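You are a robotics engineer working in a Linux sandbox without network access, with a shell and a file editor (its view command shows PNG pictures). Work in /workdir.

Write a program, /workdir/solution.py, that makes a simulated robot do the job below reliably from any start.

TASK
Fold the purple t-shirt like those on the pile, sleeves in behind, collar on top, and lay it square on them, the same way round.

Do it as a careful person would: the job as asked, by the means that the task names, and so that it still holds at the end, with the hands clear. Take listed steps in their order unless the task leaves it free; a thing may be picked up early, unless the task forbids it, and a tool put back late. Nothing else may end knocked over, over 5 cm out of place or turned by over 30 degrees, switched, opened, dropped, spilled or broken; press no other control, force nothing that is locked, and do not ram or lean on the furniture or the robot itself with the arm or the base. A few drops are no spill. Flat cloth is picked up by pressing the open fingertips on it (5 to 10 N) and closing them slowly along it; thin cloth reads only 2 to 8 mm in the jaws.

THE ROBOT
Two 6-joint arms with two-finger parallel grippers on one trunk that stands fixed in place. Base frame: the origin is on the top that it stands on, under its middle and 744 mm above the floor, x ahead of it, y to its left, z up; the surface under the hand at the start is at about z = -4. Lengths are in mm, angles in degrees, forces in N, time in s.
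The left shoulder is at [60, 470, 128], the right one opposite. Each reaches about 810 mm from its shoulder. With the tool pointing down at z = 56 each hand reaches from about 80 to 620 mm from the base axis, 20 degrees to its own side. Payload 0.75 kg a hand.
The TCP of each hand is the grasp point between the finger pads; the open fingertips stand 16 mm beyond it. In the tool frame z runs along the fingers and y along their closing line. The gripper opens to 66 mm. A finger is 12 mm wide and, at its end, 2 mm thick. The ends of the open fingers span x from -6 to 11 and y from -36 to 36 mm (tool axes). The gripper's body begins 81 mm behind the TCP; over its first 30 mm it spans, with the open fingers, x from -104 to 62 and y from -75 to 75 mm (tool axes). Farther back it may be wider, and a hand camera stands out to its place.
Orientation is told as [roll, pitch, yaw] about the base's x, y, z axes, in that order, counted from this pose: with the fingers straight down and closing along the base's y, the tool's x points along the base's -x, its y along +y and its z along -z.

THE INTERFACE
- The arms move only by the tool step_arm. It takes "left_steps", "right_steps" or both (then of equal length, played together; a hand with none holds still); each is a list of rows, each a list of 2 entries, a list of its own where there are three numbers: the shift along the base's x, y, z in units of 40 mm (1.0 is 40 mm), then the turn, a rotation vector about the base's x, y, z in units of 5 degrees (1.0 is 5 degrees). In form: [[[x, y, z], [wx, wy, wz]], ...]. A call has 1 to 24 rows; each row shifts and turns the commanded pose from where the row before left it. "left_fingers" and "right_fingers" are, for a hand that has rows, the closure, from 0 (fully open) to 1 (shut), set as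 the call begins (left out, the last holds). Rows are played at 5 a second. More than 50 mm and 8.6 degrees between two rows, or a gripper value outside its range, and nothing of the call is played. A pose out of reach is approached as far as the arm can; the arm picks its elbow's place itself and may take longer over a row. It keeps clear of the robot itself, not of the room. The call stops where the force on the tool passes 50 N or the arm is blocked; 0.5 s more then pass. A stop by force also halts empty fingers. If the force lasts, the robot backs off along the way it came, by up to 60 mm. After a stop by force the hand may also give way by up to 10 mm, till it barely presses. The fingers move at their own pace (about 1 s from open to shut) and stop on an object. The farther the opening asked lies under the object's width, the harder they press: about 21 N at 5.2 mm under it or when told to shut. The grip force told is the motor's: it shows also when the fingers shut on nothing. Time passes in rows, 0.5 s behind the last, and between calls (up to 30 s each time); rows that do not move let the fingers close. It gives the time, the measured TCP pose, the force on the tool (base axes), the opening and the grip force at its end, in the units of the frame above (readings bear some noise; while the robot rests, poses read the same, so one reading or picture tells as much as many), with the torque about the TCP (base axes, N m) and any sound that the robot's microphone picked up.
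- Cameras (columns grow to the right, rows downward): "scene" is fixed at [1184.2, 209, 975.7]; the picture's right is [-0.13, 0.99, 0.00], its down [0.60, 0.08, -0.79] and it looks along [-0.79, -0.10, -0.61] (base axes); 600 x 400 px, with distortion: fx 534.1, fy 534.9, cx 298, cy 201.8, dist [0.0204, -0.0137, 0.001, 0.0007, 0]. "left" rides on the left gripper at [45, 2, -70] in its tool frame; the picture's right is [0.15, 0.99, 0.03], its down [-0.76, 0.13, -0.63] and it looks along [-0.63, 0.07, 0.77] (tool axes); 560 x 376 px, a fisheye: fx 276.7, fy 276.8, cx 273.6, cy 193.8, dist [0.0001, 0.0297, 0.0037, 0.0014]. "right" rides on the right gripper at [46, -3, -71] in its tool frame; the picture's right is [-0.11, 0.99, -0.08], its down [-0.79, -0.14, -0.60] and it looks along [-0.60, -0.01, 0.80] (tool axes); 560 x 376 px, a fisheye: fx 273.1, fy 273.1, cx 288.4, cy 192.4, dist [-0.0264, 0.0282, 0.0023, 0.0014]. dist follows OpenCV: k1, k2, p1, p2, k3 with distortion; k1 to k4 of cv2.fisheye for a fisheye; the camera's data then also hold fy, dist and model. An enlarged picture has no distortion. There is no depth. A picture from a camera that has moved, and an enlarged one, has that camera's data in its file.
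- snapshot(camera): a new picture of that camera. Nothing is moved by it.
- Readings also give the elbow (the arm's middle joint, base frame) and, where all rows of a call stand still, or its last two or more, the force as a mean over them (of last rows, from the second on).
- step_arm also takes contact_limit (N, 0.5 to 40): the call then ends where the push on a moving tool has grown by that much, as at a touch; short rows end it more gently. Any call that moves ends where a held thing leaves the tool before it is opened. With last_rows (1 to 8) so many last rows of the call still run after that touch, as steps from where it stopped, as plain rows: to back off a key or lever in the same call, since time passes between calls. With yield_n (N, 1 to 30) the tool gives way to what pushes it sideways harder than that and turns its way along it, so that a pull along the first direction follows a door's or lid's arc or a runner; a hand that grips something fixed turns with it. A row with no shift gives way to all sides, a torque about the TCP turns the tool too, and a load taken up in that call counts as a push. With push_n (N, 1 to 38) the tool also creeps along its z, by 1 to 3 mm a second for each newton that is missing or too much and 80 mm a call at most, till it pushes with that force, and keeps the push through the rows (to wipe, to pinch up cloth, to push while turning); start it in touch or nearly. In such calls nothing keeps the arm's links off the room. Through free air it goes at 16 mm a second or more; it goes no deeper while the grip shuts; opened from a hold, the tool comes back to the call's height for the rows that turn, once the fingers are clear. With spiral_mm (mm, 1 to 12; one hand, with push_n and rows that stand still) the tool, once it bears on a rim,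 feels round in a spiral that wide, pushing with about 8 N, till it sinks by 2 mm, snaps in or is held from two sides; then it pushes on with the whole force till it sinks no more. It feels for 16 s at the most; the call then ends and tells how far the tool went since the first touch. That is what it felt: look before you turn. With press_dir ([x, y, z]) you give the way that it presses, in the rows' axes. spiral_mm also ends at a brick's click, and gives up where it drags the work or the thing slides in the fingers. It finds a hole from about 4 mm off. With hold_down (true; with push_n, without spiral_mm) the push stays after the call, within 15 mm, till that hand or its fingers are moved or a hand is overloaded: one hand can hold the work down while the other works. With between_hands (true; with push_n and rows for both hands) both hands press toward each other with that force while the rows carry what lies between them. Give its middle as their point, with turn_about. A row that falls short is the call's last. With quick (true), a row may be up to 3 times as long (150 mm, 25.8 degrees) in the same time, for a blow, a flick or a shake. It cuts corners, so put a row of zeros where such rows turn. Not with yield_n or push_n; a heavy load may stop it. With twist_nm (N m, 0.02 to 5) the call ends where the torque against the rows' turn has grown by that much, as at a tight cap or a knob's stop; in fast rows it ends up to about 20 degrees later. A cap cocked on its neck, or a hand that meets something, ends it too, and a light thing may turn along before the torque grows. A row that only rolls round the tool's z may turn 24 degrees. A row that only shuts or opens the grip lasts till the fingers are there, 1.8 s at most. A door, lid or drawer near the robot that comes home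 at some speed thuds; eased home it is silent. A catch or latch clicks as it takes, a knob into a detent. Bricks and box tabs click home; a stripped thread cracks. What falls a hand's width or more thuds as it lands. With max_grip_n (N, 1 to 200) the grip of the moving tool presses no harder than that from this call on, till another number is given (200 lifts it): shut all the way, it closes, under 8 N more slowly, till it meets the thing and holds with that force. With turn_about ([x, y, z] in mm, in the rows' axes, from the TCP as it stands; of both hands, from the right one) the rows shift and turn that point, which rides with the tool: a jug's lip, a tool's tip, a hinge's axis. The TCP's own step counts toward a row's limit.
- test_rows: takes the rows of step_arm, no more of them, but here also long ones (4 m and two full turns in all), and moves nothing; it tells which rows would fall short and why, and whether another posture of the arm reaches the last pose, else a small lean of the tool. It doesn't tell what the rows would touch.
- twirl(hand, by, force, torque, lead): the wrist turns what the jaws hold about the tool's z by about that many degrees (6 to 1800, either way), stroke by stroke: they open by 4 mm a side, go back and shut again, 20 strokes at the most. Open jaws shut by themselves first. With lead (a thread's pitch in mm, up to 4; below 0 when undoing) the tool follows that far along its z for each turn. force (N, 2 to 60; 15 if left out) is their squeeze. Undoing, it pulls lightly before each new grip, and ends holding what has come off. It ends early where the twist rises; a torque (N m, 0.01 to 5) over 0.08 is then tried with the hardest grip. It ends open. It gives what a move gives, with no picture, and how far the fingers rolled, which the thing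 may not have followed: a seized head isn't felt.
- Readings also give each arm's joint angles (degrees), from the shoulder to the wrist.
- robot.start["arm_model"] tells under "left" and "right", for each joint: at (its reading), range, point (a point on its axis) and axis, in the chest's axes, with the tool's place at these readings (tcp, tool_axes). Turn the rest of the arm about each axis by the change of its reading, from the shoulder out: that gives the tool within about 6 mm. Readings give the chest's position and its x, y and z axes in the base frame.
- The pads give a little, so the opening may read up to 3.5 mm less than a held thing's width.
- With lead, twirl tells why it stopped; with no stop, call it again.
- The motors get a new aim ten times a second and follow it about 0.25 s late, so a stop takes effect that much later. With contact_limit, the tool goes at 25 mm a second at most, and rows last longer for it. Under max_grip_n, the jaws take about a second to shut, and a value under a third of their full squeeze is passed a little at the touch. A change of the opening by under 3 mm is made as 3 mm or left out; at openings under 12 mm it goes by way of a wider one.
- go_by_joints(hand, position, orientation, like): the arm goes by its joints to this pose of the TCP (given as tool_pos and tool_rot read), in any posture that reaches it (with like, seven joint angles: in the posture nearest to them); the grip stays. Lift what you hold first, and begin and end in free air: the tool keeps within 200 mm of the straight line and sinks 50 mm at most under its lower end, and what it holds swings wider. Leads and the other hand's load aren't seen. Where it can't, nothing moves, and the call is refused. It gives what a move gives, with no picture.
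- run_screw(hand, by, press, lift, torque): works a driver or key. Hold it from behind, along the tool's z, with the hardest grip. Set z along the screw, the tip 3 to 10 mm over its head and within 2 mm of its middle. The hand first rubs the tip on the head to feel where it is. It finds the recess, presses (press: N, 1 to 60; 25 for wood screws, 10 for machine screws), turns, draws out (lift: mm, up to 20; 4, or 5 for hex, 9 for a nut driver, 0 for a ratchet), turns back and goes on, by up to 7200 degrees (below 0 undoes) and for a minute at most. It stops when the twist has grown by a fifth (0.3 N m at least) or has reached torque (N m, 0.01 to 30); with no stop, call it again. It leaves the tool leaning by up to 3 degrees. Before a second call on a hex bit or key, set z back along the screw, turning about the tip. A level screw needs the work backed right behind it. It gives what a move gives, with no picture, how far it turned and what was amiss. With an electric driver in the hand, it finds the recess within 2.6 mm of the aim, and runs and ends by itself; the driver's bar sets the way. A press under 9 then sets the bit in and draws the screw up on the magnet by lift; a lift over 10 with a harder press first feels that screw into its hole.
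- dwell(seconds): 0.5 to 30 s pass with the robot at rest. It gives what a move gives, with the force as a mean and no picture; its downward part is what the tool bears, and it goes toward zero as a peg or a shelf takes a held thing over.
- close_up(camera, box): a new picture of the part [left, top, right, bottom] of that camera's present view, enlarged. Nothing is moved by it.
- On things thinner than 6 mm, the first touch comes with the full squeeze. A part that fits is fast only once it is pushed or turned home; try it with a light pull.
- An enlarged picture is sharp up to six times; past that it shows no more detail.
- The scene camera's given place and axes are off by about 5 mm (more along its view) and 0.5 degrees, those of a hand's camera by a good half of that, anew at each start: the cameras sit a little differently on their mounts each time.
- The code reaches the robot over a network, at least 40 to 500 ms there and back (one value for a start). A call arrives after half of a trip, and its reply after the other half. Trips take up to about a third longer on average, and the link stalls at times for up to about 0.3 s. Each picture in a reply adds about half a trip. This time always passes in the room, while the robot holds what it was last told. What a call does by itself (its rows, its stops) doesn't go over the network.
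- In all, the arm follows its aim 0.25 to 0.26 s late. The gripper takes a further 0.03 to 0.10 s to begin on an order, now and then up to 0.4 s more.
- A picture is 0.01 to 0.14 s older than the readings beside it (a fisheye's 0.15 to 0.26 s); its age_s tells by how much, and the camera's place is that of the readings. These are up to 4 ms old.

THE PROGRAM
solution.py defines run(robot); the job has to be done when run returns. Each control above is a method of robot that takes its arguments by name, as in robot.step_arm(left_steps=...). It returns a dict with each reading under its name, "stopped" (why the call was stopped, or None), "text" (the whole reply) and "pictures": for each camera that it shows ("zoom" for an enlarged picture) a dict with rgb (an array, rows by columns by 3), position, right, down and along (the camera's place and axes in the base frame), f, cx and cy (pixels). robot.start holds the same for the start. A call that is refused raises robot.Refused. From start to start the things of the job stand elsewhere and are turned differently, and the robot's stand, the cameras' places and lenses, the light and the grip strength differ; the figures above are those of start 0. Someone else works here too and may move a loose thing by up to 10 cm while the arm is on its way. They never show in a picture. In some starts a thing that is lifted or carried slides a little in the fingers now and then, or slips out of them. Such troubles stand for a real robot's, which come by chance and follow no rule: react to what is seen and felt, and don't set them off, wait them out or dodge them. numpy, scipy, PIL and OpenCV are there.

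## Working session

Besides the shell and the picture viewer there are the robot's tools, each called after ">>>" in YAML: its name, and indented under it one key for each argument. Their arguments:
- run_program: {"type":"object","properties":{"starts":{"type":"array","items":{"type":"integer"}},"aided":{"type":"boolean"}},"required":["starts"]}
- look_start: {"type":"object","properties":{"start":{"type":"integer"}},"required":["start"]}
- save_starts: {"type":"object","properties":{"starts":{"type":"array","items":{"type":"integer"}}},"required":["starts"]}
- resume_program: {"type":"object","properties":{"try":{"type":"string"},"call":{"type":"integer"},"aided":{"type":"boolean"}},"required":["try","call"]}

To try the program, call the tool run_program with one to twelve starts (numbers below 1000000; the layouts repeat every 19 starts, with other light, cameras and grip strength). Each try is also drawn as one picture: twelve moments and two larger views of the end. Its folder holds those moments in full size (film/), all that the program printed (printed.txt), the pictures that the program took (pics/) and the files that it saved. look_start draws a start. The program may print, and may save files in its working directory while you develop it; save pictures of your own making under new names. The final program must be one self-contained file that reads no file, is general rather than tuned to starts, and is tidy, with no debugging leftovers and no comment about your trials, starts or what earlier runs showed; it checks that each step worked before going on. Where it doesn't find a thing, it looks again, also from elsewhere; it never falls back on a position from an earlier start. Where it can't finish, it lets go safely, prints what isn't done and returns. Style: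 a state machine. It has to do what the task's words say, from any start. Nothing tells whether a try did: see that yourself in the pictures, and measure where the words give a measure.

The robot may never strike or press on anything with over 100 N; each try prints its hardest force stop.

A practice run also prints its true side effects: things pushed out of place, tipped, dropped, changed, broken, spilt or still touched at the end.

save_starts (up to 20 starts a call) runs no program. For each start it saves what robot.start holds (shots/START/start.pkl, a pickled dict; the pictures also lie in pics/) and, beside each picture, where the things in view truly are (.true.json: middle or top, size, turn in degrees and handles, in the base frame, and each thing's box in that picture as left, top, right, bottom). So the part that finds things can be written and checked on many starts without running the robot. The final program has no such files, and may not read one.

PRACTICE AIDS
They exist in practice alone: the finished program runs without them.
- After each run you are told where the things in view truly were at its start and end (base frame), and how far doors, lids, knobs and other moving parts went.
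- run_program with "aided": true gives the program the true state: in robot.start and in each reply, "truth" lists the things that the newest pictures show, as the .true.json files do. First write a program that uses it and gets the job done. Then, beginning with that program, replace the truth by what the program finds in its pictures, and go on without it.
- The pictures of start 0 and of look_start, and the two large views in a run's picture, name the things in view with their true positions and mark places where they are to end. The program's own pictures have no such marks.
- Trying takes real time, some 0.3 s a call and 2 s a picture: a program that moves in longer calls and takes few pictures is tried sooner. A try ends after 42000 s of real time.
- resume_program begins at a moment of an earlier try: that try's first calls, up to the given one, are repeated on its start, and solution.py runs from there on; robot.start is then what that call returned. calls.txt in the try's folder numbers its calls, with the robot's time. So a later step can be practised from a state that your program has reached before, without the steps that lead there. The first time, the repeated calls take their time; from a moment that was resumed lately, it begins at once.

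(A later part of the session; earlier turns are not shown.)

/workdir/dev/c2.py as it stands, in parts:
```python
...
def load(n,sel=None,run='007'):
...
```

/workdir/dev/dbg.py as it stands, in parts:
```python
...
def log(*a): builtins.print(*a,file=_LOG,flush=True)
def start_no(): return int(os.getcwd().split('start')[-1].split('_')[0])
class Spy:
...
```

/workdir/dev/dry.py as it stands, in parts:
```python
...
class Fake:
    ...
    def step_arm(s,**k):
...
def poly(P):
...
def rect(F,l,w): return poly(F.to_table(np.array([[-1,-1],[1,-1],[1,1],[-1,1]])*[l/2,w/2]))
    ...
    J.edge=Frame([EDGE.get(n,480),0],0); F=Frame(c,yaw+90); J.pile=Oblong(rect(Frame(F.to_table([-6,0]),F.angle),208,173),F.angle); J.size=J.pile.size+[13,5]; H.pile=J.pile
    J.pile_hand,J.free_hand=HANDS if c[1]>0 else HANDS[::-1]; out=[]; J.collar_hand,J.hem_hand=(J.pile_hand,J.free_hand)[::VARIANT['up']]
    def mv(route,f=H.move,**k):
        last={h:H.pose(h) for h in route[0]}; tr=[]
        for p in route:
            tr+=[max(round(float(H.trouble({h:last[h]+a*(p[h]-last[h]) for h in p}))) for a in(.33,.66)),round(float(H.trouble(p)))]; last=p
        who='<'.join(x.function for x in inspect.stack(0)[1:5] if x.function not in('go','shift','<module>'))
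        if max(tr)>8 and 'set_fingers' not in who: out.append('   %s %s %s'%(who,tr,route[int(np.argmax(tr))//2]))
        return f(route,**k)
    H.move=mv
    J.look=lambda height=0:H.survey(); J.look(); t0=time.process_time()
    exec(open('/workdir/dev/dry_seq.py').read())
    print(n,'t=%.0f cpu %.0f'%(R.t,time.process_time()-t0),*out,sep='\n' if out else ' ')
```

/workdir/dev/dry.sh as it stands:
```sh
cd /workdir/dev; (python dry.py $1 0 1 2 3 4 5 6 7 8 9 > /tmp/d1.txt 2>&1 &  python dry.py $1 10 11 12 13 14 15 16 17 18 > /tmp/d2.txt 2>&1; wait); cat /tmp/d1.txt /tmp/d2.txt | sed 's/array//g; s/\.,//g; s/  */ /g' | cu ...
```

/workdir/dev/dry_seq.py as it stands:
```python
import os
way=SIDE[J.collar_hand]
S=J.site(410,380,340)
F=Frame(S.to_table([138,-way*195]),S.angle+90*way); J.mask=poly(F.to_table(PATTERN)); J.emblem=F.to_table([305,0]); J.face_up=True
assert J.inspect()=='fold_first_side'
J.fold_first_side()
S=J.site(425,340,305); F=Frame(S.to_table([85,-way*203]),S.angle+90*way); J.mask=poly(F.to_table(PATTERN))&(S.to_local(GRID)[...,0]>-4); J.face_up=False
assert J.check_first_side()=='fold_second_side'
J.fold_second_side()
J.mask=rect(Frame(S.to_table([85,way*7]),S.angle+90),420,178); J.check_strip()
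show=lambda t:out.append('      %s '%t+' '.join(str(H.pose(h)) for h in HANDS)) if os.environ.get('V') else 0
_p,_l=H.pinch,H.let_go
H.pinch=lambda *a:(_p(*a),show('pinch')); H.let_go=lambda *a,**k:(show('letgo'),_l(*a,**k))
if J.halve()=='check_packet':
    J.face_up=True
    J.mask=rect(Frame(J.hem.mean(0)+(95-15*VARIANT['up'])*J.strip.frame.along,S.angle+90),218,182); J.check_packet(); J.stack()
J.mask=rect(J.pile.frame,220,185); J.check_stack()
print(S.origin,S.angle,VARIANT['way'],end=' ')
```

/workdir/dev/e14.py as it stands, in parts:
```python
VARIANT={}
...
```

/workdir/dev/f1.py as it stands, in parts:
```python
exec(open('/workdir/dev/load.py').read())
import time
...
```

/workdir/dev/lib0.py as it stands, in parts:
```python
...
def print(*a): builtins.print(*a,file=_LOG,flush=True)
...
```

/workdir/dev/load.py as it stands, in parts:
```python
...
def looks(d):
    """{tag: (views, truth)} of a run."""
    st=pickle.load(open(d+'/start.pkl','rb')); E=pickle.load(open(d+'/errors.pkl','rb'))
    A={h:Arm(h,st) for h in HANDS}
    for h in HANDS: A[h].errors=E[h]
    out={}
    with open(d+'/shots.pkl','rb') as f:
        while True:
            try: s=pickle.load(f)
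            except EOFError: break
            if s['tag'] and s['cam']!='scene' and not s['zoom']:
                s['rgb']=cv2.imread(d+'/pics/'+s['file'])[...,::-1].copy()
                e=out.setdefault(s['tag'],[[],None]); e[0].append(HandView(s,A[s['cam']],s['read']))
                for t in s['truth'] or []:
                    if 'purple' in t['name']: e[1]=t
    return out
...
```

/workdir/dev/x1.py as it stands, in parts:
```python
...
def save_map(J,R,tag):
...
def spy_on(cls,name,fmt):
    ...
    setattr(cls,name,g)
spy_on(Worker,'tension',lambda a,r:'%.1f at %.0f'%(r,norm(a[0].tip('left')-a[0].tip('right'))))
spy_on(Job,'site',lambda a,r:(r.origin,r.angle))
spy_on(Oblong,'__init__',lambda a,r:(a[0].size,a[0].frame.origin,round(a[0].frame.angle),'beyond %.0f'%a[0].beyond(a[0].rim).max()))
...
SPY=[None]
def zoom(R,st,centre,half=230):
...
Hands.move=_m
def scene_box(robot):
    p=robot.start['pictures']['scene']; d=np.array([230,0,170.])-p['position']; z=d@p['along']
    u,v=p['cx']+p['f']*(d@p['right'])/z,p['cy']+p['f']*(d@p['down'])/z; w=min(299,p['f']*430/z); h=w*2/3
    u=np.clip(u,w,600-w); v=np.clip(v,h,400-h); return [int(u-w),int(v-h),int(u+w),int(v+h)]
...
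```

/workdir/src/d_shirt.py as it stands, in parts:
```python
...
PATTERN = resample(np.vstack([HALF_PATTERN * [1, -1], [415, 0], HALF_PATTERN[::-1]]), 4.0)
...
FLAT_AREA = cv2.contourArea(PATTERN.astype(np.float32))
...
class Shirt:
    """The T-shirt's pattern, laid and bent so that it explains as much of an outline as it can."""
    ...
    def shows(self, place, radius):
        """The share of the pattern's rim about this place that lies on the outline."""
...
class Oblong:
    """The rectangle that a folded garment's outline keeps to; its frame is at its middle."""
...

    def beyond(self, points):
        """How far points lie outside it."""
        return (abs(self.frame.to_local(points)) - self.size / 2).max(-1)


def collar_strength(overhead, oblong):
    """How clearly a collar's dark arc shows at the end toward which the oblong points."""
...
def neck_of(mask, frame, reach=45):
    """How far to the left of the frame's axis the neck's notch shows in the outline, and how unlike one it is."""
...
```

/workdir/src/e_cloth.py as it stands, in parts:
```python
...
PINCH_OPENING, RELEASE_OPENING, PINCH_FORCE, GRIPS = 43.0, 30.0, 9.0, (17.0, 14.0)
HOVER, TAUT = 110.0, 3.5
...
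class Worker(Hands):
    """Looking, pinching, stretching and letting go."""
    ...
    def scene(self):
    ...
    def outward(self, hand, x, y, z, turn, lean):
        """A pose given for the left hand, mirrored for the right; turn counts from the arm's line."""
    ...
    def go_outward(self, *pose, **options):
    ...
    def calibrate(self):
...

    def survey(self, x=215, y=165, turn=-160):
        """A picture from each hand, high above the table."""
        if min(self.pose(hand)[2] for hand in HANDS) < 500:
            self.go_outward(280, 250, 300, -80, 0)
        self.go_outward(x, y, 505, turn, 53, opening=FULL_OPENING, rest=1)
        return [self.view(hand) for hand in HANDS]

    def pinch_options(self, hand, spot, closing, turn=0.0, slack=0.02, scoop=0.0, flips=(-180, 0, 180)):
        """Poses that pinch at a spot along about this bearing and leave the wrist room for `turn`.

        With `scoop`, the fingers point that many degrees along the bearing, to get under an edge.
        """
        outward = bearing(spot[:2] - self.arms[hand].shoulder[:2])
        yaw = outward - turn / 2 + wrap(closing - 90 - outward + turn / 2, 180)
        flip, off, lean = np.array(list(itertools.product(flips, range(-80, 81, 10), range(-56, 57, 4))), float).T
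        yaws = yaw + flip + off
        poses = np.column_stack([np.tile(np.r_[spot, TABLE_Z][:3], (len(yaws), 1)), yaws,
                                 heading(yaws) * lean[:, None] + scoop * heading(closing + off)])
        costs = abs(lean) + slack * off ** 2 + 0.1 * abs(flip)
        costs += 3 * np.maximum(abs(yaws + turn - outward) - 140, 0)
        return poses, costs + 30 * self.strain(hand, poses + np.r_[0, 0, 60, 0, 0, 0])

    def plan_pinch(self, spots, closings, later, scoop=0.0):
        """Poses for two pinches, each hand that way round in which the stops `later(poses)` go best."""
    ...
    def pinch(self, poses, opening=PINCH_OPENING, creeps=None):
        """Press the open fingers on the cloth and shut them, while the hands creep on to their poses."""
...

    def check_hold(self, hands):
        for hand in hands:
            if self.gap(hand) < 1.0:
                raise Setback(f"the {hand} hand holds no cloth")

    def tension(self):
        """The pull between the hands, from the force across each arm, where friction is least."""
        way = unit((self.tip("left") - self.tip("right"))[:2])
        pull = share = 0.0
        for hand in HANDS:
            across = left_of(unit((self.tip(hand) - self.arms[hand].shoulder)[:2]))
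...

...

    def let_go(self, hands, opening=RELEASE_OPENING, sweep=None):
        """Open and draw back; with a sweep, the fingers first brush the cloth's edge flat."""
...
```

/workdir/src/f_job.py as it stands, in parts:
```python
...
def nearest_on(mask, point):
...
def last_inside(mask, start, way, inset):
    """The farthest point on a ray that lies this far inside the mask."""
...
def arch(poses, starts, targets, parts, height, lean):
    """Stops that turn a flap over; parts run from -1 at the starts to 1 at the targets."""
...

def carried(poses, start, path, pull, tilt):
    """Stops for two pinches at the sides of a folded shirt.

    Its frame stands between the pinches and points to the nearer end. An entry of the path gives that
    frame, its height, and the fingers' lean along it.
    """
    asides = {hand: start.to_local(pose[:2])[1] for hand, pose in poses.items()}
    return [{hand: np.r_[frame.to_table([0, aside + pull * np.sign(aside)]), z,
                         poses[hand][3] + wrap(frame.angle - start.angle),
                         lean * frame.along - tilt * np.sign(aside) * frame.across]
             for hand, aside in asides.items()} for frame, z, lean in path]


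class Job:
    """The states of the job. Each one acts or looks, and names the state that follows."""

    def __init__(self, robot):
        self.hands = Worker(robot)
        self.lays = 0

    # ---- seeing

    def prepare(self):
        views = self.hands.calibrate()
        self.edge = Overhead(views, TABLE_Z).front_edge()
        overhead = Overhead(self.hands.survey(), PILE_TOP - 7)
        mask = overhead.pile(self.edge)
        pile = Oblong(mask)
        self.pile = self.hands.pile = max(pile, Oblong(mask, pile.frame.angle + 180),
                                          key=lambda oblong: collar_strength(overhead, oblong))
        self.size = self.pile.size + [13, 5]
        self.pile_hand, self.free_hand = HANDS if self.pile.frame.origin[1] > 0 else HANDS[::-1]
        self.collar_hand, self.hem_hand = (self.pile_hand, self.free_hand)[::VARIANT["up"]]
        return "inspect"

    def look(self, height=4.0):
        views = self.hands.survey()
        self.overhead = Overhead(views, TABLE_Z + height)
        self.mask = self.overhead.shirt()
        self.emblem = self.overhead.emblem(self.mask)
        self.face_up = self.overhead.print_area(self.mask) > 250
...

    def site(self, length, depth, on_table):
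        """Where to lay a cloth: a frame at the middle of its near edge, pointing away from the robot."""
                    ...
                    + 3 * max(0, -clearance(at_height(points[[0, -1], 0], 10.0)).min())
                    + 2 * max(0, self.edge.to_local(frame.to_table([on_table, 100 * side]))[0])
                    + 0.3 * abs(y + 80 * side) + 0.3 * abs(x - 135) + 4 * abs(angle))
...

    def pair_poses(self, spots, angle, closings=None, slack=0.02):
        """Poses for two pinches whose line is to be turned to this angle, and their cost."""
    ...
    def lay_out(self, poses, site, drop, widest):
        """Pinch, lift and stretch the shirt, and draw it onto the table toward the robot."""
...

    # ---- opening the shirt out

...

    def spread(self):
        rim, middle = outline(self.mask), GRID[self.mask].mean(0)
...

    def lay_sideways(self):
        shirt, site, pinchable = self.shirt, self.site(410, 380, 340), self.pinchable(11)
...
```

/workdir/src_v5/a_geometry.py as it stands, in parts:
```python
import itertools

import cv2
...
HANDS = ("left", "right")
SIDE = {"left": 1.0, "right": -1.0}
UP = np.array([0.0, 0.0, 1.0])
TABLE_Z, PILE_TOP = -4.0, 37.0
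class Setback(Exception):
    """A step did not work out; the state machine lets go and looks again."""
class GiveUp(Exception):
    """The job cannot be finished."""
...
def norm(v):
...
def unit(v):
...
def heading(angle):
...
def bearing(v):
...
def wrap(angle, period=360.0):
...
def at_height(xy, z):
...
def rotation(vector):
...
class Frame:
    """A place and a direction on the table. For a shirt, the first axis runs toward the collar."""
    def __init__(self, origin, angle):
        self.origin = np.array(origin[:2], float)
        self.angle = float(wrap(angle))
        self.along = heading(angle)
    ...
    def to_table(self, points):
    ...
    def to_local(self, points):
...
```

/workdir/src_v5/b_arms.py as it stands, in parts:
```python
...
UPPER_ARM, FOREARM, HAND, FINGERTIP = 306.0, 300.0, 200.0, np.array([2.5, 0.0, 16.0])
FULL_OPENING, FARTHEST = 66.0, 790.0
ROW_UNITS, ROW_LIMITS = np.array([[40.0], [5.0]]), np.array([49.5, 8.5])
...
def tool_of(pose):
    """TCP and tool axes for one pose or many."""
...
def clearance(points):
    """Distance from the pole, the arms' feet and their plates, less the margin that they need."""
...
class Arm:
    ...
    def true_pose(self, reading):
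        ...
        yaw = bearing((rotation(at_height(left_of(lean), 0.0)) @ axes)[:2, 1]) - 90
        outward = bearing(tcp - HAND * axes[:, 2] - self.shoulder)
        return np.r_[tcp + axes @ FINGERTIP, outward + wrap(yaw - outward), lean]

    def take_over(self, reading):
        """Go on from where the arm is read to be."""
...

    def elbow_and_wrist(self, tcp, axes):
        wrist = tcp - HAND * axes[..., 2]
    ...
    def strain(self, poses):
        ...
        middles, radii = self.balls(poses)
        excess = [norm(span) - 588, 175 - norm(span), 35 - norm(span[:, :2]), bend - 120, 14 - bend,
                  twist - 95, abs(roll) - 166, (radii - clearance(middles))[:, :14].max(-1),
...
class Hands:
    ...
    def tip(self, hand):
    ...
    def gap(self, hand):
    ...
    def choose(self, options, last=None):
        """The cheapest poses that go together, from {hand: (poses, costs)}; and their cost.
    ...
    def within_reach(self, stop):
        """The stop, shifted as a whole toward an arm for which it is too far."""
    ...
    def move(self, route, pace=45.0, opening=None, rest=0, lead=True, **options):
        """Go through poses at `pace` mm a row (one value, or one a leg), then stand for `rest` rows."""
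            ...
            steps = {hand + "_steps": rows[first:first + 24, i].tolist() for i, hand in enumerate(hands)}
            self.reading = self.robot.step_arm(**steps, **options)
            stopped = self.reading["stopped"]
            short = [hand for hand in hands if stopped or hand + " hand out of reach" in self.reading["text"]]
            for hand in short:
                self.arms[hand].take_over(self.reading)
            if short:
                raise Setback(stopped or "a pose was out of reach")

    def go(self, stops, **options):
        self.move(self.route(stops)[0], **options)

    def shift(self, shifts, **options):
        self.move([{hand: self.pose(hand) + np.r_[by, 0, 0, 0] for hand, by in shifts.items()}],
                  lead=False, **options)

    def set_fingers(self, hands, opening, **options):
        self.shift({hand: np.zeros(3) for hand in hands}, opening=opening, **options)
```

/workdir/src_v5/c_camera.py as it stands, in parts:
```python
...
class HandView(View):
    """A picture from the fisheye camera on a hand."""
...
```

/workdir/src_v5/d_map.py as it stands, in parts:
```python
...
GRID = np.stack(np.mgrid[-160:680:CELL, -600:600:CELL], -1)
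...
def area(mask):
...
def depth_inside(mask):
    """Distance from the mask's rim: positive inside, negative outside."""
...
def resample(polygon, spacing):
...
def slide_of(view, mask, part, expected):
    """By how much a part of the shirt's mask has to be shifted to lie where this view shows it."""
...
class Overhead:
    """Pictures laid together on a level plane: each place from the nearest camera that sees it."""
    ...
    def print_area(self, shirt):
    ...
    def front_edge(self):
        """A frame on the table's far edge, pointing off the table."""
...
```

```bash
cd /workdir; cp -r src src_v6; python - <<'EOF'
p='src/a_geometry.py'; s=open(p).read()
s=s.replace("import itertools\n","import collections\nimport itertools\n"); open(p,'w').write(s)

p='src/b_arms.py'; s=open(p).read()
s=s.replace("FULL_OPENING, FARTHEST = 66.0, 790.0","FULL_OPENING, FARTHEST = 66.0, 800.0").replace("norm(span) - 588","norm(span) - 596")
s=s.replace('''        outward = bearing(tcp - HAND * axes[:, 2] - self.shoulder)
        return np.r_[tcp + axes @ FINGERTIP, outward + wrap(yaw - outward), lean]
''','''        rough = bearing(tcp - HAND * axes[:, 2] - self.shoulder) - reading[self.name + "_joint angles"][-1]
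        return np.r_[tcp + axes @ FINGERTIP, rough + wrap(yaw - rough), lean]
''')
s=s.replace('''    def elbow_and_wrist(self''','''    def take_back(self, rows, reading):
        """Forget rows that were not played."""
        for shift, turn in rows[::-1] * ROW_UNITS:
            self.commanded = self.commanded[0] - shift, rotation(-turn) @ self.commanded[1]
        self.pose = self.true_pose(reading)

    def elbow_and_wrist(self''')
old=s[s.index('            self.reading = self.robot.step_arm(**steps'):s.index('    def go(self')]
new='''            try:
                self.reading = self.robot.step_arm(**steps, **options)
            except self.robot.Refused as refusal:
                self.abandon(hands, rows[first:], [], refusal)
            stopped = self.reading["stopped"]
            short = [hand for hand in hands if stopped or hand + " hand out of reach" in self.reading["text"]]
            if short:
                self.abandon(hands, rows[first + 24:], short, stopped or "a pose was out of reach")

    def abandon(self, hands, rows, halted, reason):
        for i, hand in enumerate(hands):
            if hand in halted:
                self.arms[hand].take_over(self.reading)
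            else:
                self.arms[hand].take_back(rows[:, i], self.reading)
        raise Setback(reason)

'''
s=s.replace(old,new); open(p,'w').write(s)

p='src/e_cloth.py'; s=open(p).read()
old=s[s.index('    def survey'):s.index('    def pinch_options')]
new='''    def survey(self, places):
        """Pictures from both hands at each of these places, high above the table."""
        if min(self.pose(hand)[2] for hand in HANDS) < 350:
            self.go_outward(280, 250, 300, -80, 0)
        views = []
        for place in places:
            self.go_outward(*place, 505, -160, 53, opening=FULL_OPENING, rest=1)
            views += [self.view(hand) for hand in HANDS]
        return views[::-1]

    def view_over(self, hand, place):
        """A near picture, from right above a place."""
        yaw = bearing(place - self.arms[hand].shoulder[:2]) - 156 * SIDE[hand]
        self.move([{hand: np.r_[place - 40 * heading(yaw), 375, yaw, -50 * heading(yaw)]}], pace=90, rest=1)
        return self.view(hand)

'''
s=s.replace(old,new)
old=s[s.index('    def check_hold'):s.index('    def tension')]
new='''    def holds(self, hand):
        return 1.0 <= self.gap(hand) < 24.0

    def check_hold(self, hands):
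        for hand in hands:
            if not self.holds(hand):
                raise Setback(f"the {hand} hand holds no cloth")

'''
s=s.replace(old,new)
old=s[s.index('    def let_go'):]
new='''    def trail_out(self, hand):
        """Let the shirt hang from one hand, draw it out across the table's middle, and let go."""
        here, side = self.pose(hand), SIDE[hand]
        first, last = (-170, 20) if side * self.pile.frame.origin[1] > 0 else (-20, 250)
        self.go([{hand: np.r_[here[:2], max(here[2], 200), here[3], 0, 0]}], pace=25)
        self.go([{hand: self.outward(hand, 250, y, z, 0, 0)} for y, z in
                 ((np.clip(side * here[1], -150, 250), 480), (first, 480), (first, 330), (last, 20))], pace=40)
        self.let_go([hand])

    def let_go(self, hands, opening=RELEASE_OPENING):
        """Open, lifting a leaning hand's lower finger clear, and draw back along the fingers."""
        axes = {hand: tool_of(self.pose(hand))[1] for hand in hands}
        self.shift({hand: UP * opening / 2 * abs(axes[hand][2, 1]) for hand in hands}, opening=opening)
        back = {hand: self.pose(hand) + np.r_[-45 * axes[hand][:, 2] + 8 * UP, 0, 0, 0] for hand in hands}
        self.go([back, {hand: pose + [0, 25 * SIDE[hand], 80 * (pose[2] < 300), 0, 0, 0]
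                        for hand, pose in back.items()}], pace=[20, 45])


'''
s=s.replace(old,new); open(p,'w').write(s)

p='src/f_job.py'; s=open(p).read()
head=s[:s.index('def carried')]
site=s[s.index('    def site(self'):s.index('    # ---- opening the shirt out')].replace("[on_table, 100 * side]","[on_table, -100 * side]")
spread=s[s.index('    def spread(self'):s.index('    def lay_sideways')]
new=head+'''def carried(poses, start, path, pull, tilt):
    """Stops for two pinches at the corners of a folded shirt's end.

    The start is a frame between the pinches that points out of that end. An entry of the path gives that
    frame, its height, and the fingers' lean along it. The hands part by `pull` and point inward by `tilt`.
    """
    asides = {hand: start.to_local(pose[:2])[1] for hand, pose in poses.items()}
    return [{hand: np.r_[frame.to_table([0, aside + pull * np.sign(aside)]), z,
                         poses[hand][3] + frame.angle - start.angle,
                         lean * frame.along - tilt * np.sign(aside) * frame.across]
             for hand, aside in asides.items()} for frame, z, lean in path]


def flaws(leniency, measures):
    """The names of those measures, given as (value, least, most), that are out of bounds."""
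    return [f"{name} ({value:.0f})" for name, (value, least, most) in measures.items()
            if not abs(value - (least + most) / 2) <= leniency * (most - least) / 2]


VIEWPOINTS = [(345, 235), (215, 165)], [(420, 380), (150, 215)]
ALLOWANCE = {"recover": 10, "shake_out": 8, "spread": 18, "turn_round": 5, "lay_sideways": 20, "fold_first_side": 8,
             "reopen": 4, "fold_second_side": 9, "halve": 7, "stack": 6, "unstack": 3}


class Job:
    """The states of the job. Each one acts or looks, and names the state that follows."""

    def __init__(self, robot):
        self.hands = Worker(robot)
        self.tries, self.recent = collections.Counter(), collections.Counter()
        self.checkpoint = "prepare"
        self.undone = "the purple t-shirt is not folded and not on the pile"

    def step(self, state):
        self.tries[state] += 1
        self.recent[state] += 1
        if self.tries[state] > ALLOWANCE.get(state, np.inf):
            raise GiveUp(f"no tries are left for the step {state}")
        if state.startswith("check"):
            self.checkpoint = state
        try:
            return getattr(self, state)()
        except Setback as setback:
            print(f"Setback in {state}: {setback}")
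            return "recover"

    def passes(self, step, measures):
        """Whether a step's result will do; the bounds widen when it has had to be done again."""
        found = flaws(1 + 0.25 * max(0, self.recent[step] - 1), measures)
        if found:
            print(f"Not good enough after {step}: {', '.join(found)}")
        return not found

    # ---- seeing

    def prepare(self):
        views = self.hands.calibrate()
        self.edge = Overhead(views, TABLE_Z).front_edge()
        for places in VIEWPOINTS:
            overhead = Overhead(self.hands.survey(places), PILE_TOP - 7)
            mask = overhead.pile(self.edge)
            if area(mask) > 0.17 * FLAT_AREA:
                break
        else:
            raise GiveUp("the pile is not in sight")
        pile = Oblong(mask)
        self.pile = self.hands.pile = max(pile, Oblong(mask, pile.frame.angle + 180),
                                          key=lambda oblong: collar_strength(overhead, oblong))
        self.size = self.pile.size + [13, 5]
        self.hem_hand, self.collar_hand = HANDS if self.pile.frame.origin[1] > 0 else HANDS[::-1]
        return "check_shirt"

    def note_pile(self, views):
        mask = Overhead(views, PILE_TOP - 7).pile(self.edge)
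        if 0.88 < area(mask) / self.size.prod() < 1.1:
            self.pile = self.hands.pile = Oblong(mask, self.pile.frame.angle)

    def note_shirt(self, views, height):
        self.overhead = Overhead(views, height)
        self.mask = self.overhead.shirt()
        self.emblem = self.overhead.emblem(self.mask)
        self.face_up = self.overhead.print_area(self.mask) > 250
        return area(self.mask) > 0.05 * FLAT_AREA

    def look(self, height=TABLE_Z + 4):
        for places in VIEWPOINTS:
            views = self.hands.survey(places)
            self.note_pile(views)
            if self.note_shirt(views, height):
                return
        raise GiveUp("the purple t-shirt is not in sight")

    def pinchable(self, inset):
        return ((depth_inside(self.mask) > inset) & (self.edge.to_local(GRID)[..., 0] < -22)
                & (clearance(at_height(GRID, 10.0)) > 25) & (self.pile.beyond(GRID) > 35))

    def corners(self, oblong, inset, depth):
        """Places inside the left and the right corner of the end toward which a folded shirt's oblong points."""
        frame, along = oblong.frame, oblong.size[0] / 2 - 55
        sides = np.array([last_inside(self.mask, frame.to_table([along, 0]), way, 0) - inset * way
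                          for way in (frame.across, -frame.across)])
        end = min(frame.to_local(last_inside(self.mask, side, frame.along, 0))[0] for side in sides)
        return sides + (end - depth - along) * frame.along

    # ---- laying

'''+site+'''    def recover(self):
        """Put down whatever is still held, and look again."""
        hands = self.hands
        lifted = [hand for hand in HANDS if hands.holds(hand) and hands.pose(hand)[2] > 70]
        if not lifted:
            hands.let_go(HANDS)
            return self.checkpoint
        other = HANDS[lifted[0] == "left"]
        hands.let_go([other])
        hands.go([{other: hands.outward(other, 300, 400, 300, 0, 0)}])
        hands.trail_out(lifted[0])
        return "check_shirt"

    # ---- opening the shirt out

    def check_shirt(self):
        self.look()
        if (area(self.pinchable(0)) < 0.5 * area(self.mask) or self.recent["spread"] >= 5
                or self.recent["lay_sideways"] >= 5 + 2 * self.recent["fold_first_side"]):
            return "shake_out"
        if area(self.mask) < 0.5 * FLAT_AREA:
            return "spread"
        self.shirt = shirt = Shirt(self.mask, self.emblem, self.edge)
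        if shirt.score < 550:
            return "spread"
        self.far = -SIDE[self.collar_hand]
        length = norm(shirt.place([410, 89 * self.far]) - shirt.place([0, 89 * self.far]))
        toward = shirt.frame.along[1] * SIDE[self.collar_hand]
        enough = shirt.score > max(900, 1250 - 70 * self.recent["lay_sideways"])
        if self.emblem is not None and enough and length > 350 and toward > 0.8:
            return "fold_first_side"
        return "lay_sideways" if toward > -0.6 else "turn_round"

    def hang_out(self, hand, spot):
        """Lift the shirt by one place, so that its folds fall out, and lay it on the table anew."""
        hands, other = self.hands, HANDS[hand == "left"]
        poses, _ = hands.choose({hand: hands.pinch_options(hand, spot, 0.0, slack=0.0, flips=[0])})
        hands.pinch(poses, 56)
        hands.go([{other: hands.outward(other, 300, 400, 300, 0, 0)}])
        hands.trail_out(hand)
        self.recent.clear()
        return "check_shirt"

    def shake_out(self):
        middle = GRID[self.mask].mean(0)
        spot = nearest_on(self.pinchable(12), middle + 300 * heading(140 * self.tries["shake_out"]))
        return self.hang_out(HANDS[int(spot[1] < 0)], spot)

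'''+spread.replace('"inspect"','"check_shirt"')+'''    def turn_round(self):
        """Lay a shirt whose collar points to the pile by its shoulders, which turns it by a quarter."""
        site, pinchable = self.site(400, 400, 380), self.pinchable(11)
        spots = [nearest_on(pinchable, self.shirt.place([378, 138 * side])) for side in (-1, 1)]
        poses, _ = min((self.pair_poses(dict(zip(order, spots)), site.angle + 90) for order in (HANDS, HANDS[::-1])),
                       key=lambda plan: plan[1])
        self.lay_out(poses, site, 400, 300)
        return "check_shirt"

    def lay_sideways(self):
        """Lay the shirt by a shoulder and the hem's corner below it; by the far ones, this turns it over."""
        shirt, site, pinchable = self.shirt, self.site(410, 380, 340), self.pinchable(11)
        plans = []
        for side in (1, -1):
            places = np.array([[13, 138 * side], [378, 138 * side]])
            wanted = shirt.place(places)
            found = np.array([nearest_on(pinchable, point) for point in wanted])
            poses, cost = self.pair_poses({self.hem_hand: found[0], self.collar_hand: found[1]}, site.angle + 90)
            sideways = shirt.frame.along[1] * SIDE[self.collar_hand] > 0.8
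            cost += (2 * norm(found - wanted).sum() + 150 * (1 - shirt.shows(places[0], 70))
                     + 100 * (1 - shirt.shows(places[1], 70))
                     + 100 * ((side == self.far) == (self.face_up and not sideways)))
            plans.append((cost, poses))
        self.lay_out(min(plans, key=lambda plan: plan[0])[1], site, 365, 420)
        return "check_shirt"

    # ---- folding

    def fold_first_side(self):
        """Hang the shirt from its first fold's line; it comes to lie on its front, that side on top."""
        site, pinchable = self.site(425, 340, 320), self.pinchable(13)
        half = self.size[1] / 2 + 4
        corner, inward, shoulder = self.shirt.place(np.array([[12, 150], [12, 60], [395, half]]) * [1, self.far])
        hem = corner + (152 - half) * unit(inward - corner)
        top = last_inside(self.mask, hem, unit(shoulder - hem), 13)
        spots = {self.hem_hand: nearest_on(pinchable, hem), self.collar_hand: nearest_on(pinchable, top)}
        self.lay_out(self.pair_poses(spots, site.angle + 90, slack=0.1)[0], site, 335, 410)
        return "check_first_side"

    def check_first_side(self):
        self.look()
        far, half = self.far, self.size[1] / 2
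        pattern = resample(np.maximum(PATTERN * [1, far], [0, -half]) * [1, far], 4.0)
        self.shirt = shirt = Shirt(self.mask, None, self.edge, -90 * far + np.arange(-30, 31, 10), pattern)
        folded = shirt.place([[along, -far * half] for along in range(30, 390, 20)])
        folded = shirt.rim[cKDTree(shirt.rim).query(folded)[1]]
        self.line = line = Frame(folded.mean(0), bearing(folded[9:].mean(0) - folded[:9].mean(0)))
        self.neck = 100 + far * neck_of(self.mask, Frame(line.to_table([0, 100 * far]), line.angle))[0]
        good = self.passes("fold_first_side", {
            "outline": (shirt.score, 1340, 1700),
            "front showing": (self.overhead.print_area(self.mask), -250, 250),
            "neck off the middle": (self.neck - half, -14, 13),
            "width at the hem": (far * line.to_local(shirt.place([0, 150 * far]))[1] - half, 138, 176)})
        return "fold_second_side" if good else "check_shirt"

    def fold_second_side(self):
        """Carry the hem's far corner and the far sleeve over onto the back."""
        hands, line, pinchable = self.hands, self.line, self.pinchable(11)
        inward = -self.far * line.across
        spots, targets = {}, {}
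        for hand, place, spare in ((self.hem_hand, [16, 138], 25), (self.collar_hand, VARIANT["sleeve"], 42)):
            spots[hand] = nearest_on(pinchable, self.shirt.place(np.multiply(place, [1, self.far])))
            along, across = line.to_local(spots[hand])
            targets[hand] = line.to_table([along, self.far * (2 * self.size[1] + spare) - across])

        def later(poses):
            return arch(poses, spots, targets, (-0.7, -0.3, 0.1, 0.5, 0.8, 1.0), 12, -40 * inward)

        _, poses = hands.plan_pinch(spots, dict.fromkeys(HANDS, line.angle + 90), later)
        hands.pinch(poses, 36, dict.fromkeys(HANDS, VARIANT["creep"] * inward))
        hands.go(later(poses), pace=25)
        hands.check_hold(HANDS)
        hands.let_go(HANDS)
        return "check_strip"

    def check_strip(self):
        self.look(TABLE_Z + 8)
        self.strip = strip = Oblong(self.mask, 90 * SIDE[self.hem_hand])
        if not (strip.size[0] > 380 and strip.size[1] < 225) or self.face_up:
            return "check_first_side"
        good = self.passes("fold_second_side", {"width": (strip.size[1] - self.size[1], -12, 16),
                                                "sticking out": (strip.bulges()[:, 1].max(), -13, 13)})
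        return "halve" if good else "reopen"

    def reopen(self):
        """Hang the shirt from its first fold again, so that the second falls open."""
        site, strip, pinchable = self.site(425, 340, 320), self.strip, self.pinchable(9)
        spots = {hand: nearest_on(pinchable, strip.frame.to_table(strip.size / 2 * [end, self.far]))
                 for hand, end in ((self.hem_hand, 0.94), (self.collar_hand, -0.85))}
        self.lay_out(self.pair_poses(spots, site.angle + 90, slack=0.1)[0], site, 335, 400)
        return "check_first_side"

    def halve(self):
        """Lift the hem, draw the shirt to where both hands reach its collar, and lay the hem on the shoulders."""
        hands, strip, length = self.hands, self.strip.frame, self.strip.size[0]
        corners, flap, trail = self.corners(self.strip, 18, 19), length / 2 - 25, 0.72 * length
        ahead = min(strip.to_local(self.pile.rim)[:, 0].min() + 45, strip.to_local([0, 0])[0] + 240)
        raised = strip.to_table([max(ahead, trail - length / 2), 0])
        raised[0] = np.clip(raised[0], 215, 250)
        start, way = Frame(corners.mean(0), strip.angle), Frame(raised, strip.angle)

        def drawn(poses):
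            rising = Frame(0.7 * start.origin + 0.3 * raised, strip.angle)
            return carried(poses, start, [(rising, 100, 0), (way, flap, 0)], 2, 5)

        def folded(poses, collar):
            line = Frame(collar, strip.angle + wrap(bearing(raised - collar) - strip.angle))
            return carried(poses, start, [
                (Frame(line.to_table([VARIANT["short"] + part * flap, 0]), line.angle), 22 + 0.8 * part * flap, 35 - 25 * part)
                for part in (1.0, 0.7, 0.4, 0.15, 0.0)], 2, 5)

        _, poses = min((hands.plan_pinch(dict(zip(order, corners)), dict.fromkeys(HANDS, strip.angle + 180),
                                         lambda poses: drawn(poses) + folded(poses, way.to_table([-trail, 0])))
                        for order in (HANDS, HANDS[::-1])), key=lambda plan: plan[0])
        collar_end = strip.to_local(GRID)[..., 0] < 70 - length / 2
        collar = strip.to_table([-length / 2, 0]) - slide_of(hands.scene(), self.mask, collar_end, np.zeros(2))
        hands.pinch(poses, 43, dict.fromkeys(HANDS, -5 * strip.along))
        hands.go(drawn(poses), pace=25, rest=1)
        hands.check_hold(HANDS)
        collar += slide_of(hands.scene(), self.mask, collar_end, way.to_table([-trail, 0]) - collar)
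        hands.go(folded(poses, collar), pace=22)
        hands.check_hold(HANDS)
        hands.let_go(HANDS)
        return "check_packet"

    def check_packet(self):
        self.look(TABLE_Z + 14)
        self.packet = packet = Oblong(self.mask, self.strip.frame.angle)
        good = self.passes("halve", {"length": (packet.size[0] - self.size[0], -28, 28),
                                     "width": (packet.size[1] - self.size[1], -18, 26),
                                     "sticking out": (packet.bulges()[:, 1].max(), -22, 22)})
        return "stack" if good else "shake_out"

    # ---- stacking

    def stack(self):
        """Lift the folded shirt by its fold and draw it onto the pile, which turns its front up."""
        hands, packet, half = self.hands, self.packet.frame, self.packet.size[0] / 2
        self.note_pile([hands.view_over(self.hem_hand, self.pile.frame.origin)])
        spots, pile = self.corners(self.packet, 24, 24), self.pile.frame
        start, turn = Frame(spots.mean(0), packet.angle), wrap(pile.angle - packet.angle)
        drop, end = 2 * half - 20, VARIANT["end"] - half
        high = PILE_TOP + drop + 25
        lifted, above = start.to_table([-0.6 * drop, 0]), pile.to_table([end + drop + 5, 0])
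        between = np.maximum((lifted + above) / 2, [210, -np.inf])
        places = lifted, (lifted + between) / 2, between, (between + above) / 2, above
        path = [(Frame(start.to_table([-20, 0]), start.angle), 80, 0)]
        path += [(Frame(place, start.angle + turn * i / 4), high, 0) for i, place in enumerate(places)]
        path += [(Frame(pile.to_table([end + along, 0]), start.angle + turn), PILE_TOP + z, lean) for along, z, lean in
                 ((drop, drop - 5, 0), (0.75 * drop, 0.7 * drop, 15), (0.4 * drop, 0.42 * drop, 30), (25, 44, 35), (0, 25, 35))]

        def later(poses):
            return [hands.within_reach(stop) for stop in carried(poses, start, path, 3, 15)]

        order = HANDS if pile.along[0] > 0 else HANDS[::-1]
        _, poses = hands.plan_pinch(dict(zip(order, spots)), dict.fromkeys(HANDS, packet.angle + 180), later, 6)
        hands.pinch(poses, 52, dict.fromkeys(HANDS, -10 * packet.along))
        route, _ = hands.route(later(poses))
        for legs, pace in ((route[:5], 30), (route[5:], 18)):
            hands.move(legs, pace=pace)
            hands.check_hold(HANDS)
        self.checkpoint = "check_stack"
        hands.let_go(HANDS, 36)
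        return "check_stack"

    def check_stack(self):
        self.hands.survey(VIEWPOINTS[0][:0])
        view, pile = self.hands.view_over(self.hem_hand, self.pile.frame.origin), self.pile
        if not self.note_shirt([view], PILE_TOP + 13):
            return "check_shirt"
        packet = Oblong(self.mask, pile.frame.angle)
        edges = packet.extents(pile.frame) - pile.extents(pile.frame) - 3
        emblem = packet.frame.to_local(self.emblem) if self.emblem is not None else [np.inf, np.inf]
        found = flaws(1 + 0.1 * self.tries["unstack"], {
            "edge off the pile's": (abs(edges).max(), -20, 20),
            "size off the pile's": (abs(edges.sum(0)).max(), -22, 22),
            "turned": (wrap(packet.frame.angle - pile.frame.angle), -8, 8),
            "sticking out": ((packet.bulges() - [[0, 0], [10, 0]]).max(), -13, 13),
            "print off the middle": (emblem[1], -20, 20),
            "print's distance from the collar": (packet.extents(packet.frame)[1, 0] - emblem[0], 98, 140),
            "collar off the middle": (neck_of(self.mask, packet.frame, 30)[0], -20, 20)})
        if not found:
            return "done"
        self.undone = "the purple t-shirt is on the pile, but not neatly: " + ", ".join(found)
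        print(self.undone)
        return "unstack"

    def unstack(self):
        self.undone = "the purple t-shirt is not folded and not on the pile"
        on_pile = (depth_inside(self.mask) > 20) & (self.pile.beyond(GRID) < -38)
        if not on_pile.any():
            return "check_shirt"
        spot = nearest_on(on_pile, self.pile.frame.to_table(VARIANT["grab"]))
        return self.hang_out(self.hem_hand, np.r_[spot, PILE_TOP + 6])


def run(robot):
    job, state = Job(robot), "prepare"
    try:
        while state != "done":
            state = job.step(state)
        print("Done: the purple t-shirt lies folded on the pile.")
    except GiveUp as reason:
        print(f"Not done: {job.undone} ({reason}).")
    job.hands.retire()
'''
open(p,'w').write(new)

p='src/a_geometry.py'; s=open(p).read()
s=s.replace("self.angle = float(wrap(angle))","self.angle = float(angle)"); open(p,'w').write(s)

p='src/d_shirt.py'; s=open(p).read()
s=s.replace('''    def beyond(self, points):''','''    def extents(self, frame):
        """How far the outline reaches from a frame's origin: backward and right, then forward and left."""
        local = frame.to_local(self.rim)
        return np.array([-local.min(0), local.max(0)])

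    def bulges(self):
        return self.extents(self.frame) - self.size / 2

    def beyond(self, points):''')
open(p,'w').write(s)

p='src/e_cloth.py'; s=open(p).read()
s=s.rstrip('\n')+'''

    def retire(self):
        """Leave the hands open and clear of everything."""
        try:
            if any(self.gap(hand) < RELEASE_OPENING or self.pose(hand)[2] < HOVER for hand in HANDS):
                self.let_go(HANDS)
            self.go_outward(300, 330, 300, -20, 0, opening=FULL_OPENING)
        except Setback as setback:
            print(f"The hands could not be drawn back fully: {setback}")


'''
s=s.replace('''        if min(self.pose(hand)[2] for hand in HANDS) < 350:
            self.go_outward(280, 250, 300, -80, 0)
        views = []
''','''        self.rise()
        views = []
''').replace('''    def survey(self''','''    def rise(self):
        if min(self.pose(hand)[2] for hand in HANDS) < 350:
            self.go_outward(280, 250, 300, -80, 0, opening=FULL_OPENING)

    def survey(self''').replace('''        yaw = bearing(place - self.arms[hand].shoulder[:2]) - 156''','''        self.rise()
        yaw = bearing(place - self.arms[hand].shoulder[:2]) - 156''')
open(p,'w').write(s)
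p='src/f_job.py'; s=open(p).read()
s=s.replace("        self.hands.survey(VIEWPOINTS[0][:0])\n",""); open(p,'w').write(s)
EOF
python -c "
import pickle; st=pickle.load(open('shots/0/start.pkl','rb')); print([k for k in st if 'joint' in k])
exec(''.join(open('src/'+f).read() for f in sorted(__import__('os').listdir('src')) if f.endswith('.py'))); print(FLAT_AREA, 208*173/FLAT_AREA)"; grep -n "\.angle" src/[a-e]*.py | grep -v "self.angle ="
```

```text
['left_joint angles', 'right_joint angles']
139906.97342964748 0.2571994741784235
src/d_shirt.py:100:        angle = np.degrees(np.angle(np.exp(4j * np.radians(bearing(normals))).sum())) / 4
src/d_shirt.py:107:        self.frame = Frame(frame.to_table((low + high) / 2), frame.angle)
```

```bash
cd /workdir; python - <<'EOF'
p='src/f_job.py'; s=open(p).read()
old='''        for legs, pace in ((route[:5], 30), (route[5:], 18)):
            hands.move(legs, pace=pace)
            hands.check_hold(HANDS)
        self.checkpoint = "check_stack"
        hands.let_go(HANDS, 36)
'''
new='''        hands.move(route[:4], pace=30)
        hands.check_hold(HANDS)
        self.checkpoint = "check_stack"
        hands.move(route[4:], pace=[30] * 2 + [18] * 5)
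        hands.let_go(HANDS, 36)
'''
assert old in s; s=s.replace(old,new); open(p,'w').write(s)
s=open('dev/x1.py').read()
s=s[:s.index('def scene_box')].replace("spy_on(Worker,'tension',lambda a,r:'%.1f at %.0f'%(r,norm(a[0].tip('left')-a[0].tip('right'))))\n","spy_on(Worker,'stretch',lambda a,r:round(r))\n")
s+='''_flaws=flaws
def flaws(l,m):
    r=_flaws(l,m); log('CHECK',' '.join('%s=%.0f'%(k.split()[0],v[0]) for k,v in m.items()),'BAD' if r else 'ok')
    if 'turned' in m:
        J=SPY[1]; zoom(SPY[0],SPY[0].start,np.r_[J.pile.frame.origin,50]); SPY.append(1)
        if len(SPY)-2<VARIANT.get('cycles',0): return ['forced']
        if len(SPY)-2>=VARIANT.get('most',9): return []
    return r
_cs=collar_strength
def collar_strength(*a):
    r=_cs(*a); log('   collar',round(float(r),3)); return r
_cal=calibrate
def calibrate(*a):
    r=_cal(*a); log('   inliers',r); return r
_step=Job.step; _survey=Worker.survey; _run=run; LAST=['start']
def step(J,state):
    R=SPY[0]; SPY[1:2]=[J]; k=R.k
    if time.time()-R.t0>WALL: log('LIMIT',state); raise GiveUp('wall')
    log('STATE',state); nxt=_step(J,state)
    if R.k>k and state!='prepare': save_map(J,R,LAST[0])
    if not state.startswith(('check','prepare')): LAST[0]=state
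    if state=='prepare': pickle.dump({h:J.hands.arms[h].errors for h in HANDS},open('errors.pkl','wb'))
    return nxt
def survey(*a,**k):
    R=SPY[0]; R.k+=1; R.tag='%02d%s'%(R.k,LAST[0])
    try: return _survey(*a,**k)
    finally: R.tag=''
Job.step=step; Worker.survey=survey
def print(*a):
    log('SETBACK' if a[0].startswith('Setback') else 'PRINT',*a)
    if a[0].startswith(('Done','Not done')): builtins.print(*a)
def run(robot):
    VARIANT.update(variant(start_no())); log(VARIANT)
    pickle.dump({k:v for k,v in robot.start.items()},open('start.pkl','wb'))
    SPY[0]=Spy(robot); _run(SPY[0])
'''
open('dev/x2.py','w').write(s)
s=open('dev/load.py').read().replace("e[0].append(HandView(s,A[s['cam']],s['read']))","e[0].insert(0,HandView(s,A[s['cam']],s['read']))"); open('dev/load.py','w').write(s)
s=open('dev/dry.py').read()
s=s.replace("J.pile_hand,J.free_hand=HANDS if c[1]>0 else HANDS[::-1]; out=[]; J.collar_hand,J.hem_hand=(J.pile_hand,J.free_hand)[::VARIANT['up']]","J.hem_hand,J.collar_hand=HANDS if c[1]>0 else HANDS[::-1]; out=[]; J.note_pile=lambda v:0; J.overhead=type('O',(),{'print_area':lambda s,m:0})()")
s=s.replace("J.look=lambda height=0:H.survey()","J.look=lambda height=0:H.survey(VIEWPOINTS[0])").replace("max(tr)>8","max(tr)>5")
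open('dev/dry.py','w').write(s)
open('dev/dry_seq.py','w').write('''import os
way=SIDE[J.collar_hand]
H.survey(VIEWPOINTS[1])
S=J.site(410,380,340)
F=Frame(S.to_table([138,-way*195]),S.angle+90*way); J.mask=poly(F.to_table(PATTERN)); J.emblem=F.to_table([305,0]); J.face_up=True
assert J.check_shirt()=='fold_first_side'
J.fold_first_side()
S=J.site(425,340,320); F=Frame(S.to_table([85,-way*203]),S.angle+90*way); J.mask=poly(F.to_table(PATTERN))&(S.to_local(GRID)[...,0]>-4); J.face_up=False
assert J.check_first_side()=='fold_second_side'
J.fold_second_side()
J.mask=rect(Frame(S.to_table([85,way*7]),S.angle+90),420,178); assert J.check_strip()=='halve'
J.reopen(); J.look()
show=lambda t:out.append('      %s '%t+' '.join(str(H.pose(h)) for h in HANDS)) if os.environ.get('V') else 0
_p,_l=H.pinch,H.let_go; seen=[]
H.pinch=lambda *a:(_p(*a),show('pinch')); H.let_go=lambda *a,**k:(show('letgo'),seen.append((H.pose('left')+H.pose('right'))[:2]/2),_l(*a,**k))
J.halve()
J.mask=rect(Frame(seen[-1]+72*J.strip.frame.along,S.angle+90),218,182); assert J.check_packet()=='stack'; J.stack()
off=J.pile.frame.to_local(seen[-1])
H.view_over(J.hem_hand,J.pile.frame.origin); J.mask=rect(J.pile.frame,220,185); J.unstack(); J.look()
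J.mask=rect(Frame([250,way*80],S.angle+90),218,182); J.hang_out(J.collar_hand,np.array([200.,way*150])); H.retire()
print(S.origin,S.angle,off,end=' ')
''')
EOF
cat > dev/e15.py <<'EOF'
VARIANT={}
STARTS=[190,191,192,195,196,197,198,200,201,204,206,207]
WALL=5400
def variant(n):
    i=STARTS.index(n) if n in STARTS else n
    return dict(sleeve=[[305,208],[314,213],[332,207]][i%3], creep=[0,5,3][i%3], short=36, end=20, grab=[[20,0],[60,48],[-66,48]][i//4%3], cycles=2, most=2)
EOF
sh dev/dry.sh e15
```

```text
Traceback (most recent call last):
 File "/workdir/dev/dry.py", line 43, in <module>
 exec(open('/workdir/dev/dry_seq.py').read())
 ~~~~^^^^^^^^^^^^^^^^^^^^^^^^^^^^^^^^^^^^^^^^
 File "<string>", line 4, in <module>
 File "<string>", line 1101, in site
AttributeError: 'Job' object has no attribute 'pile_hand'
Traceback (most recent call last):
 File "/workdir/dev/dry.py", line 43, in <module>
 exec(open('/workdir/dev/dry_seq.py').read())
 ~~~~^^^^^^^^^^^^^^^^^^^^^^^^^^^^^^^^^^^^^^^^
 File "<string>", line 4, in <module>
 File "<string>", line 1101, in site
AttributeError: 'Job' object has no attribute 'pile_hand'
```

```bash
cd /workdir; sed -i 's/self.pile_hand/self.hem_hand/' src/f_job.py; sh dev/dry.sh e15
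```

```text
[135. -80.] 0.0 [-89. -0.] 0
t=185 cpu 6
 pinch<<lambda><stack [0, 8, 6, 3] {'left': ([288 140 36 -0 -0 -6.]), 'right': ([153 140 36 30 20 5.])}
[135. 110.] 0.0 [-89. 0.] 1 t=187 cpu 7
[ 85. -100.] 0.0 [-89. -0.] 2 t=187 cpu 6
[ 135. -130.] -5.0 [-89. 0.] 3 t=187 cpu 6
[ 135. -120.] 0.0 [-89. -0.] 4 t=187 cpu 6
[135. 120.] 0.0 [-89. 0.] 5 t=187 cpu 6
[135. 80.] 0.0 [-89. 0.] 6
t=186 cpu 6
 pinch<<lambda><stack [0, 9, 7, 4] {'left': ([ 287 -140 36 -30 27 -9.]), 'right': ([ 152 -140 36 -0 44 6.])}
[135. 80.] 0.0 [-88. 2.] 7
t=188 cpu 6
 pinch<<lambda><stack [0, 9, 7, 4] {'left': ([ 287 -140 36 -30 27 -9.]), 'right': ([ 152 -140 36 -0 44 6.])}
 stack [0, 0, 0, 0, 0, 0, 0, 0, 0, 0, 0, 5, 8, 11] {'left': ([ 190 -317 62 94 -0 -64.]), 'right': ([ 269 -434 62 124 9 22.])}
 let_go<<lambda><stack [10, 10] {'left': ([ 190 -317 63 94 -0 -64.]), 'right': ([ 269 -434 68 124 9 22.])}
[ 75. -120.] -5.0 [-89. 0.] 8 t=189 cpu 6
[ 145. -130.] 0.0 [-89. 0.] 9 t=187 cpu 6
[ 125. -130.] -5.0 [-89. -0.] 10 t=188 cpu 6
[135. -80.] 0.0 [-89. 0.] 11 t=188 cpu 6
[ 75. -110.] -5.0 [-89. 0.] 12 t=186 cpu 6
[ 135. -100.] 0.0 [-89. 0.] 13 t=186 cpu 6
[ 95. -80.] 0.0 [-89. 0.] 14
t=187 cpu 6
 pinch<<lambda><stack [0, 6, 4, 1] {'left': ([282 140 36 -0 -0 -6.]), 'right': ([147 140 36 40 16 6.])}
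[135. -80.] 0.0 [-89. 0.] 15 t=185 cpu 6
[135. -80.] 0.0 [-87. 2.] 16 t=187 cpu 6
[ 105. -100.] 0.0 [-89. -0.] 17
t=187 cpu 6
 pinch<<lambda><stack [0, 6, 4, 0] {'left': ([282 98 36 -0 -8 -6.]), 'right': ([147 98 36 -0 16 -6.])}
[ 145. -130.] -5.0 [-89. 0.] 18 t=187 cpu 6
```

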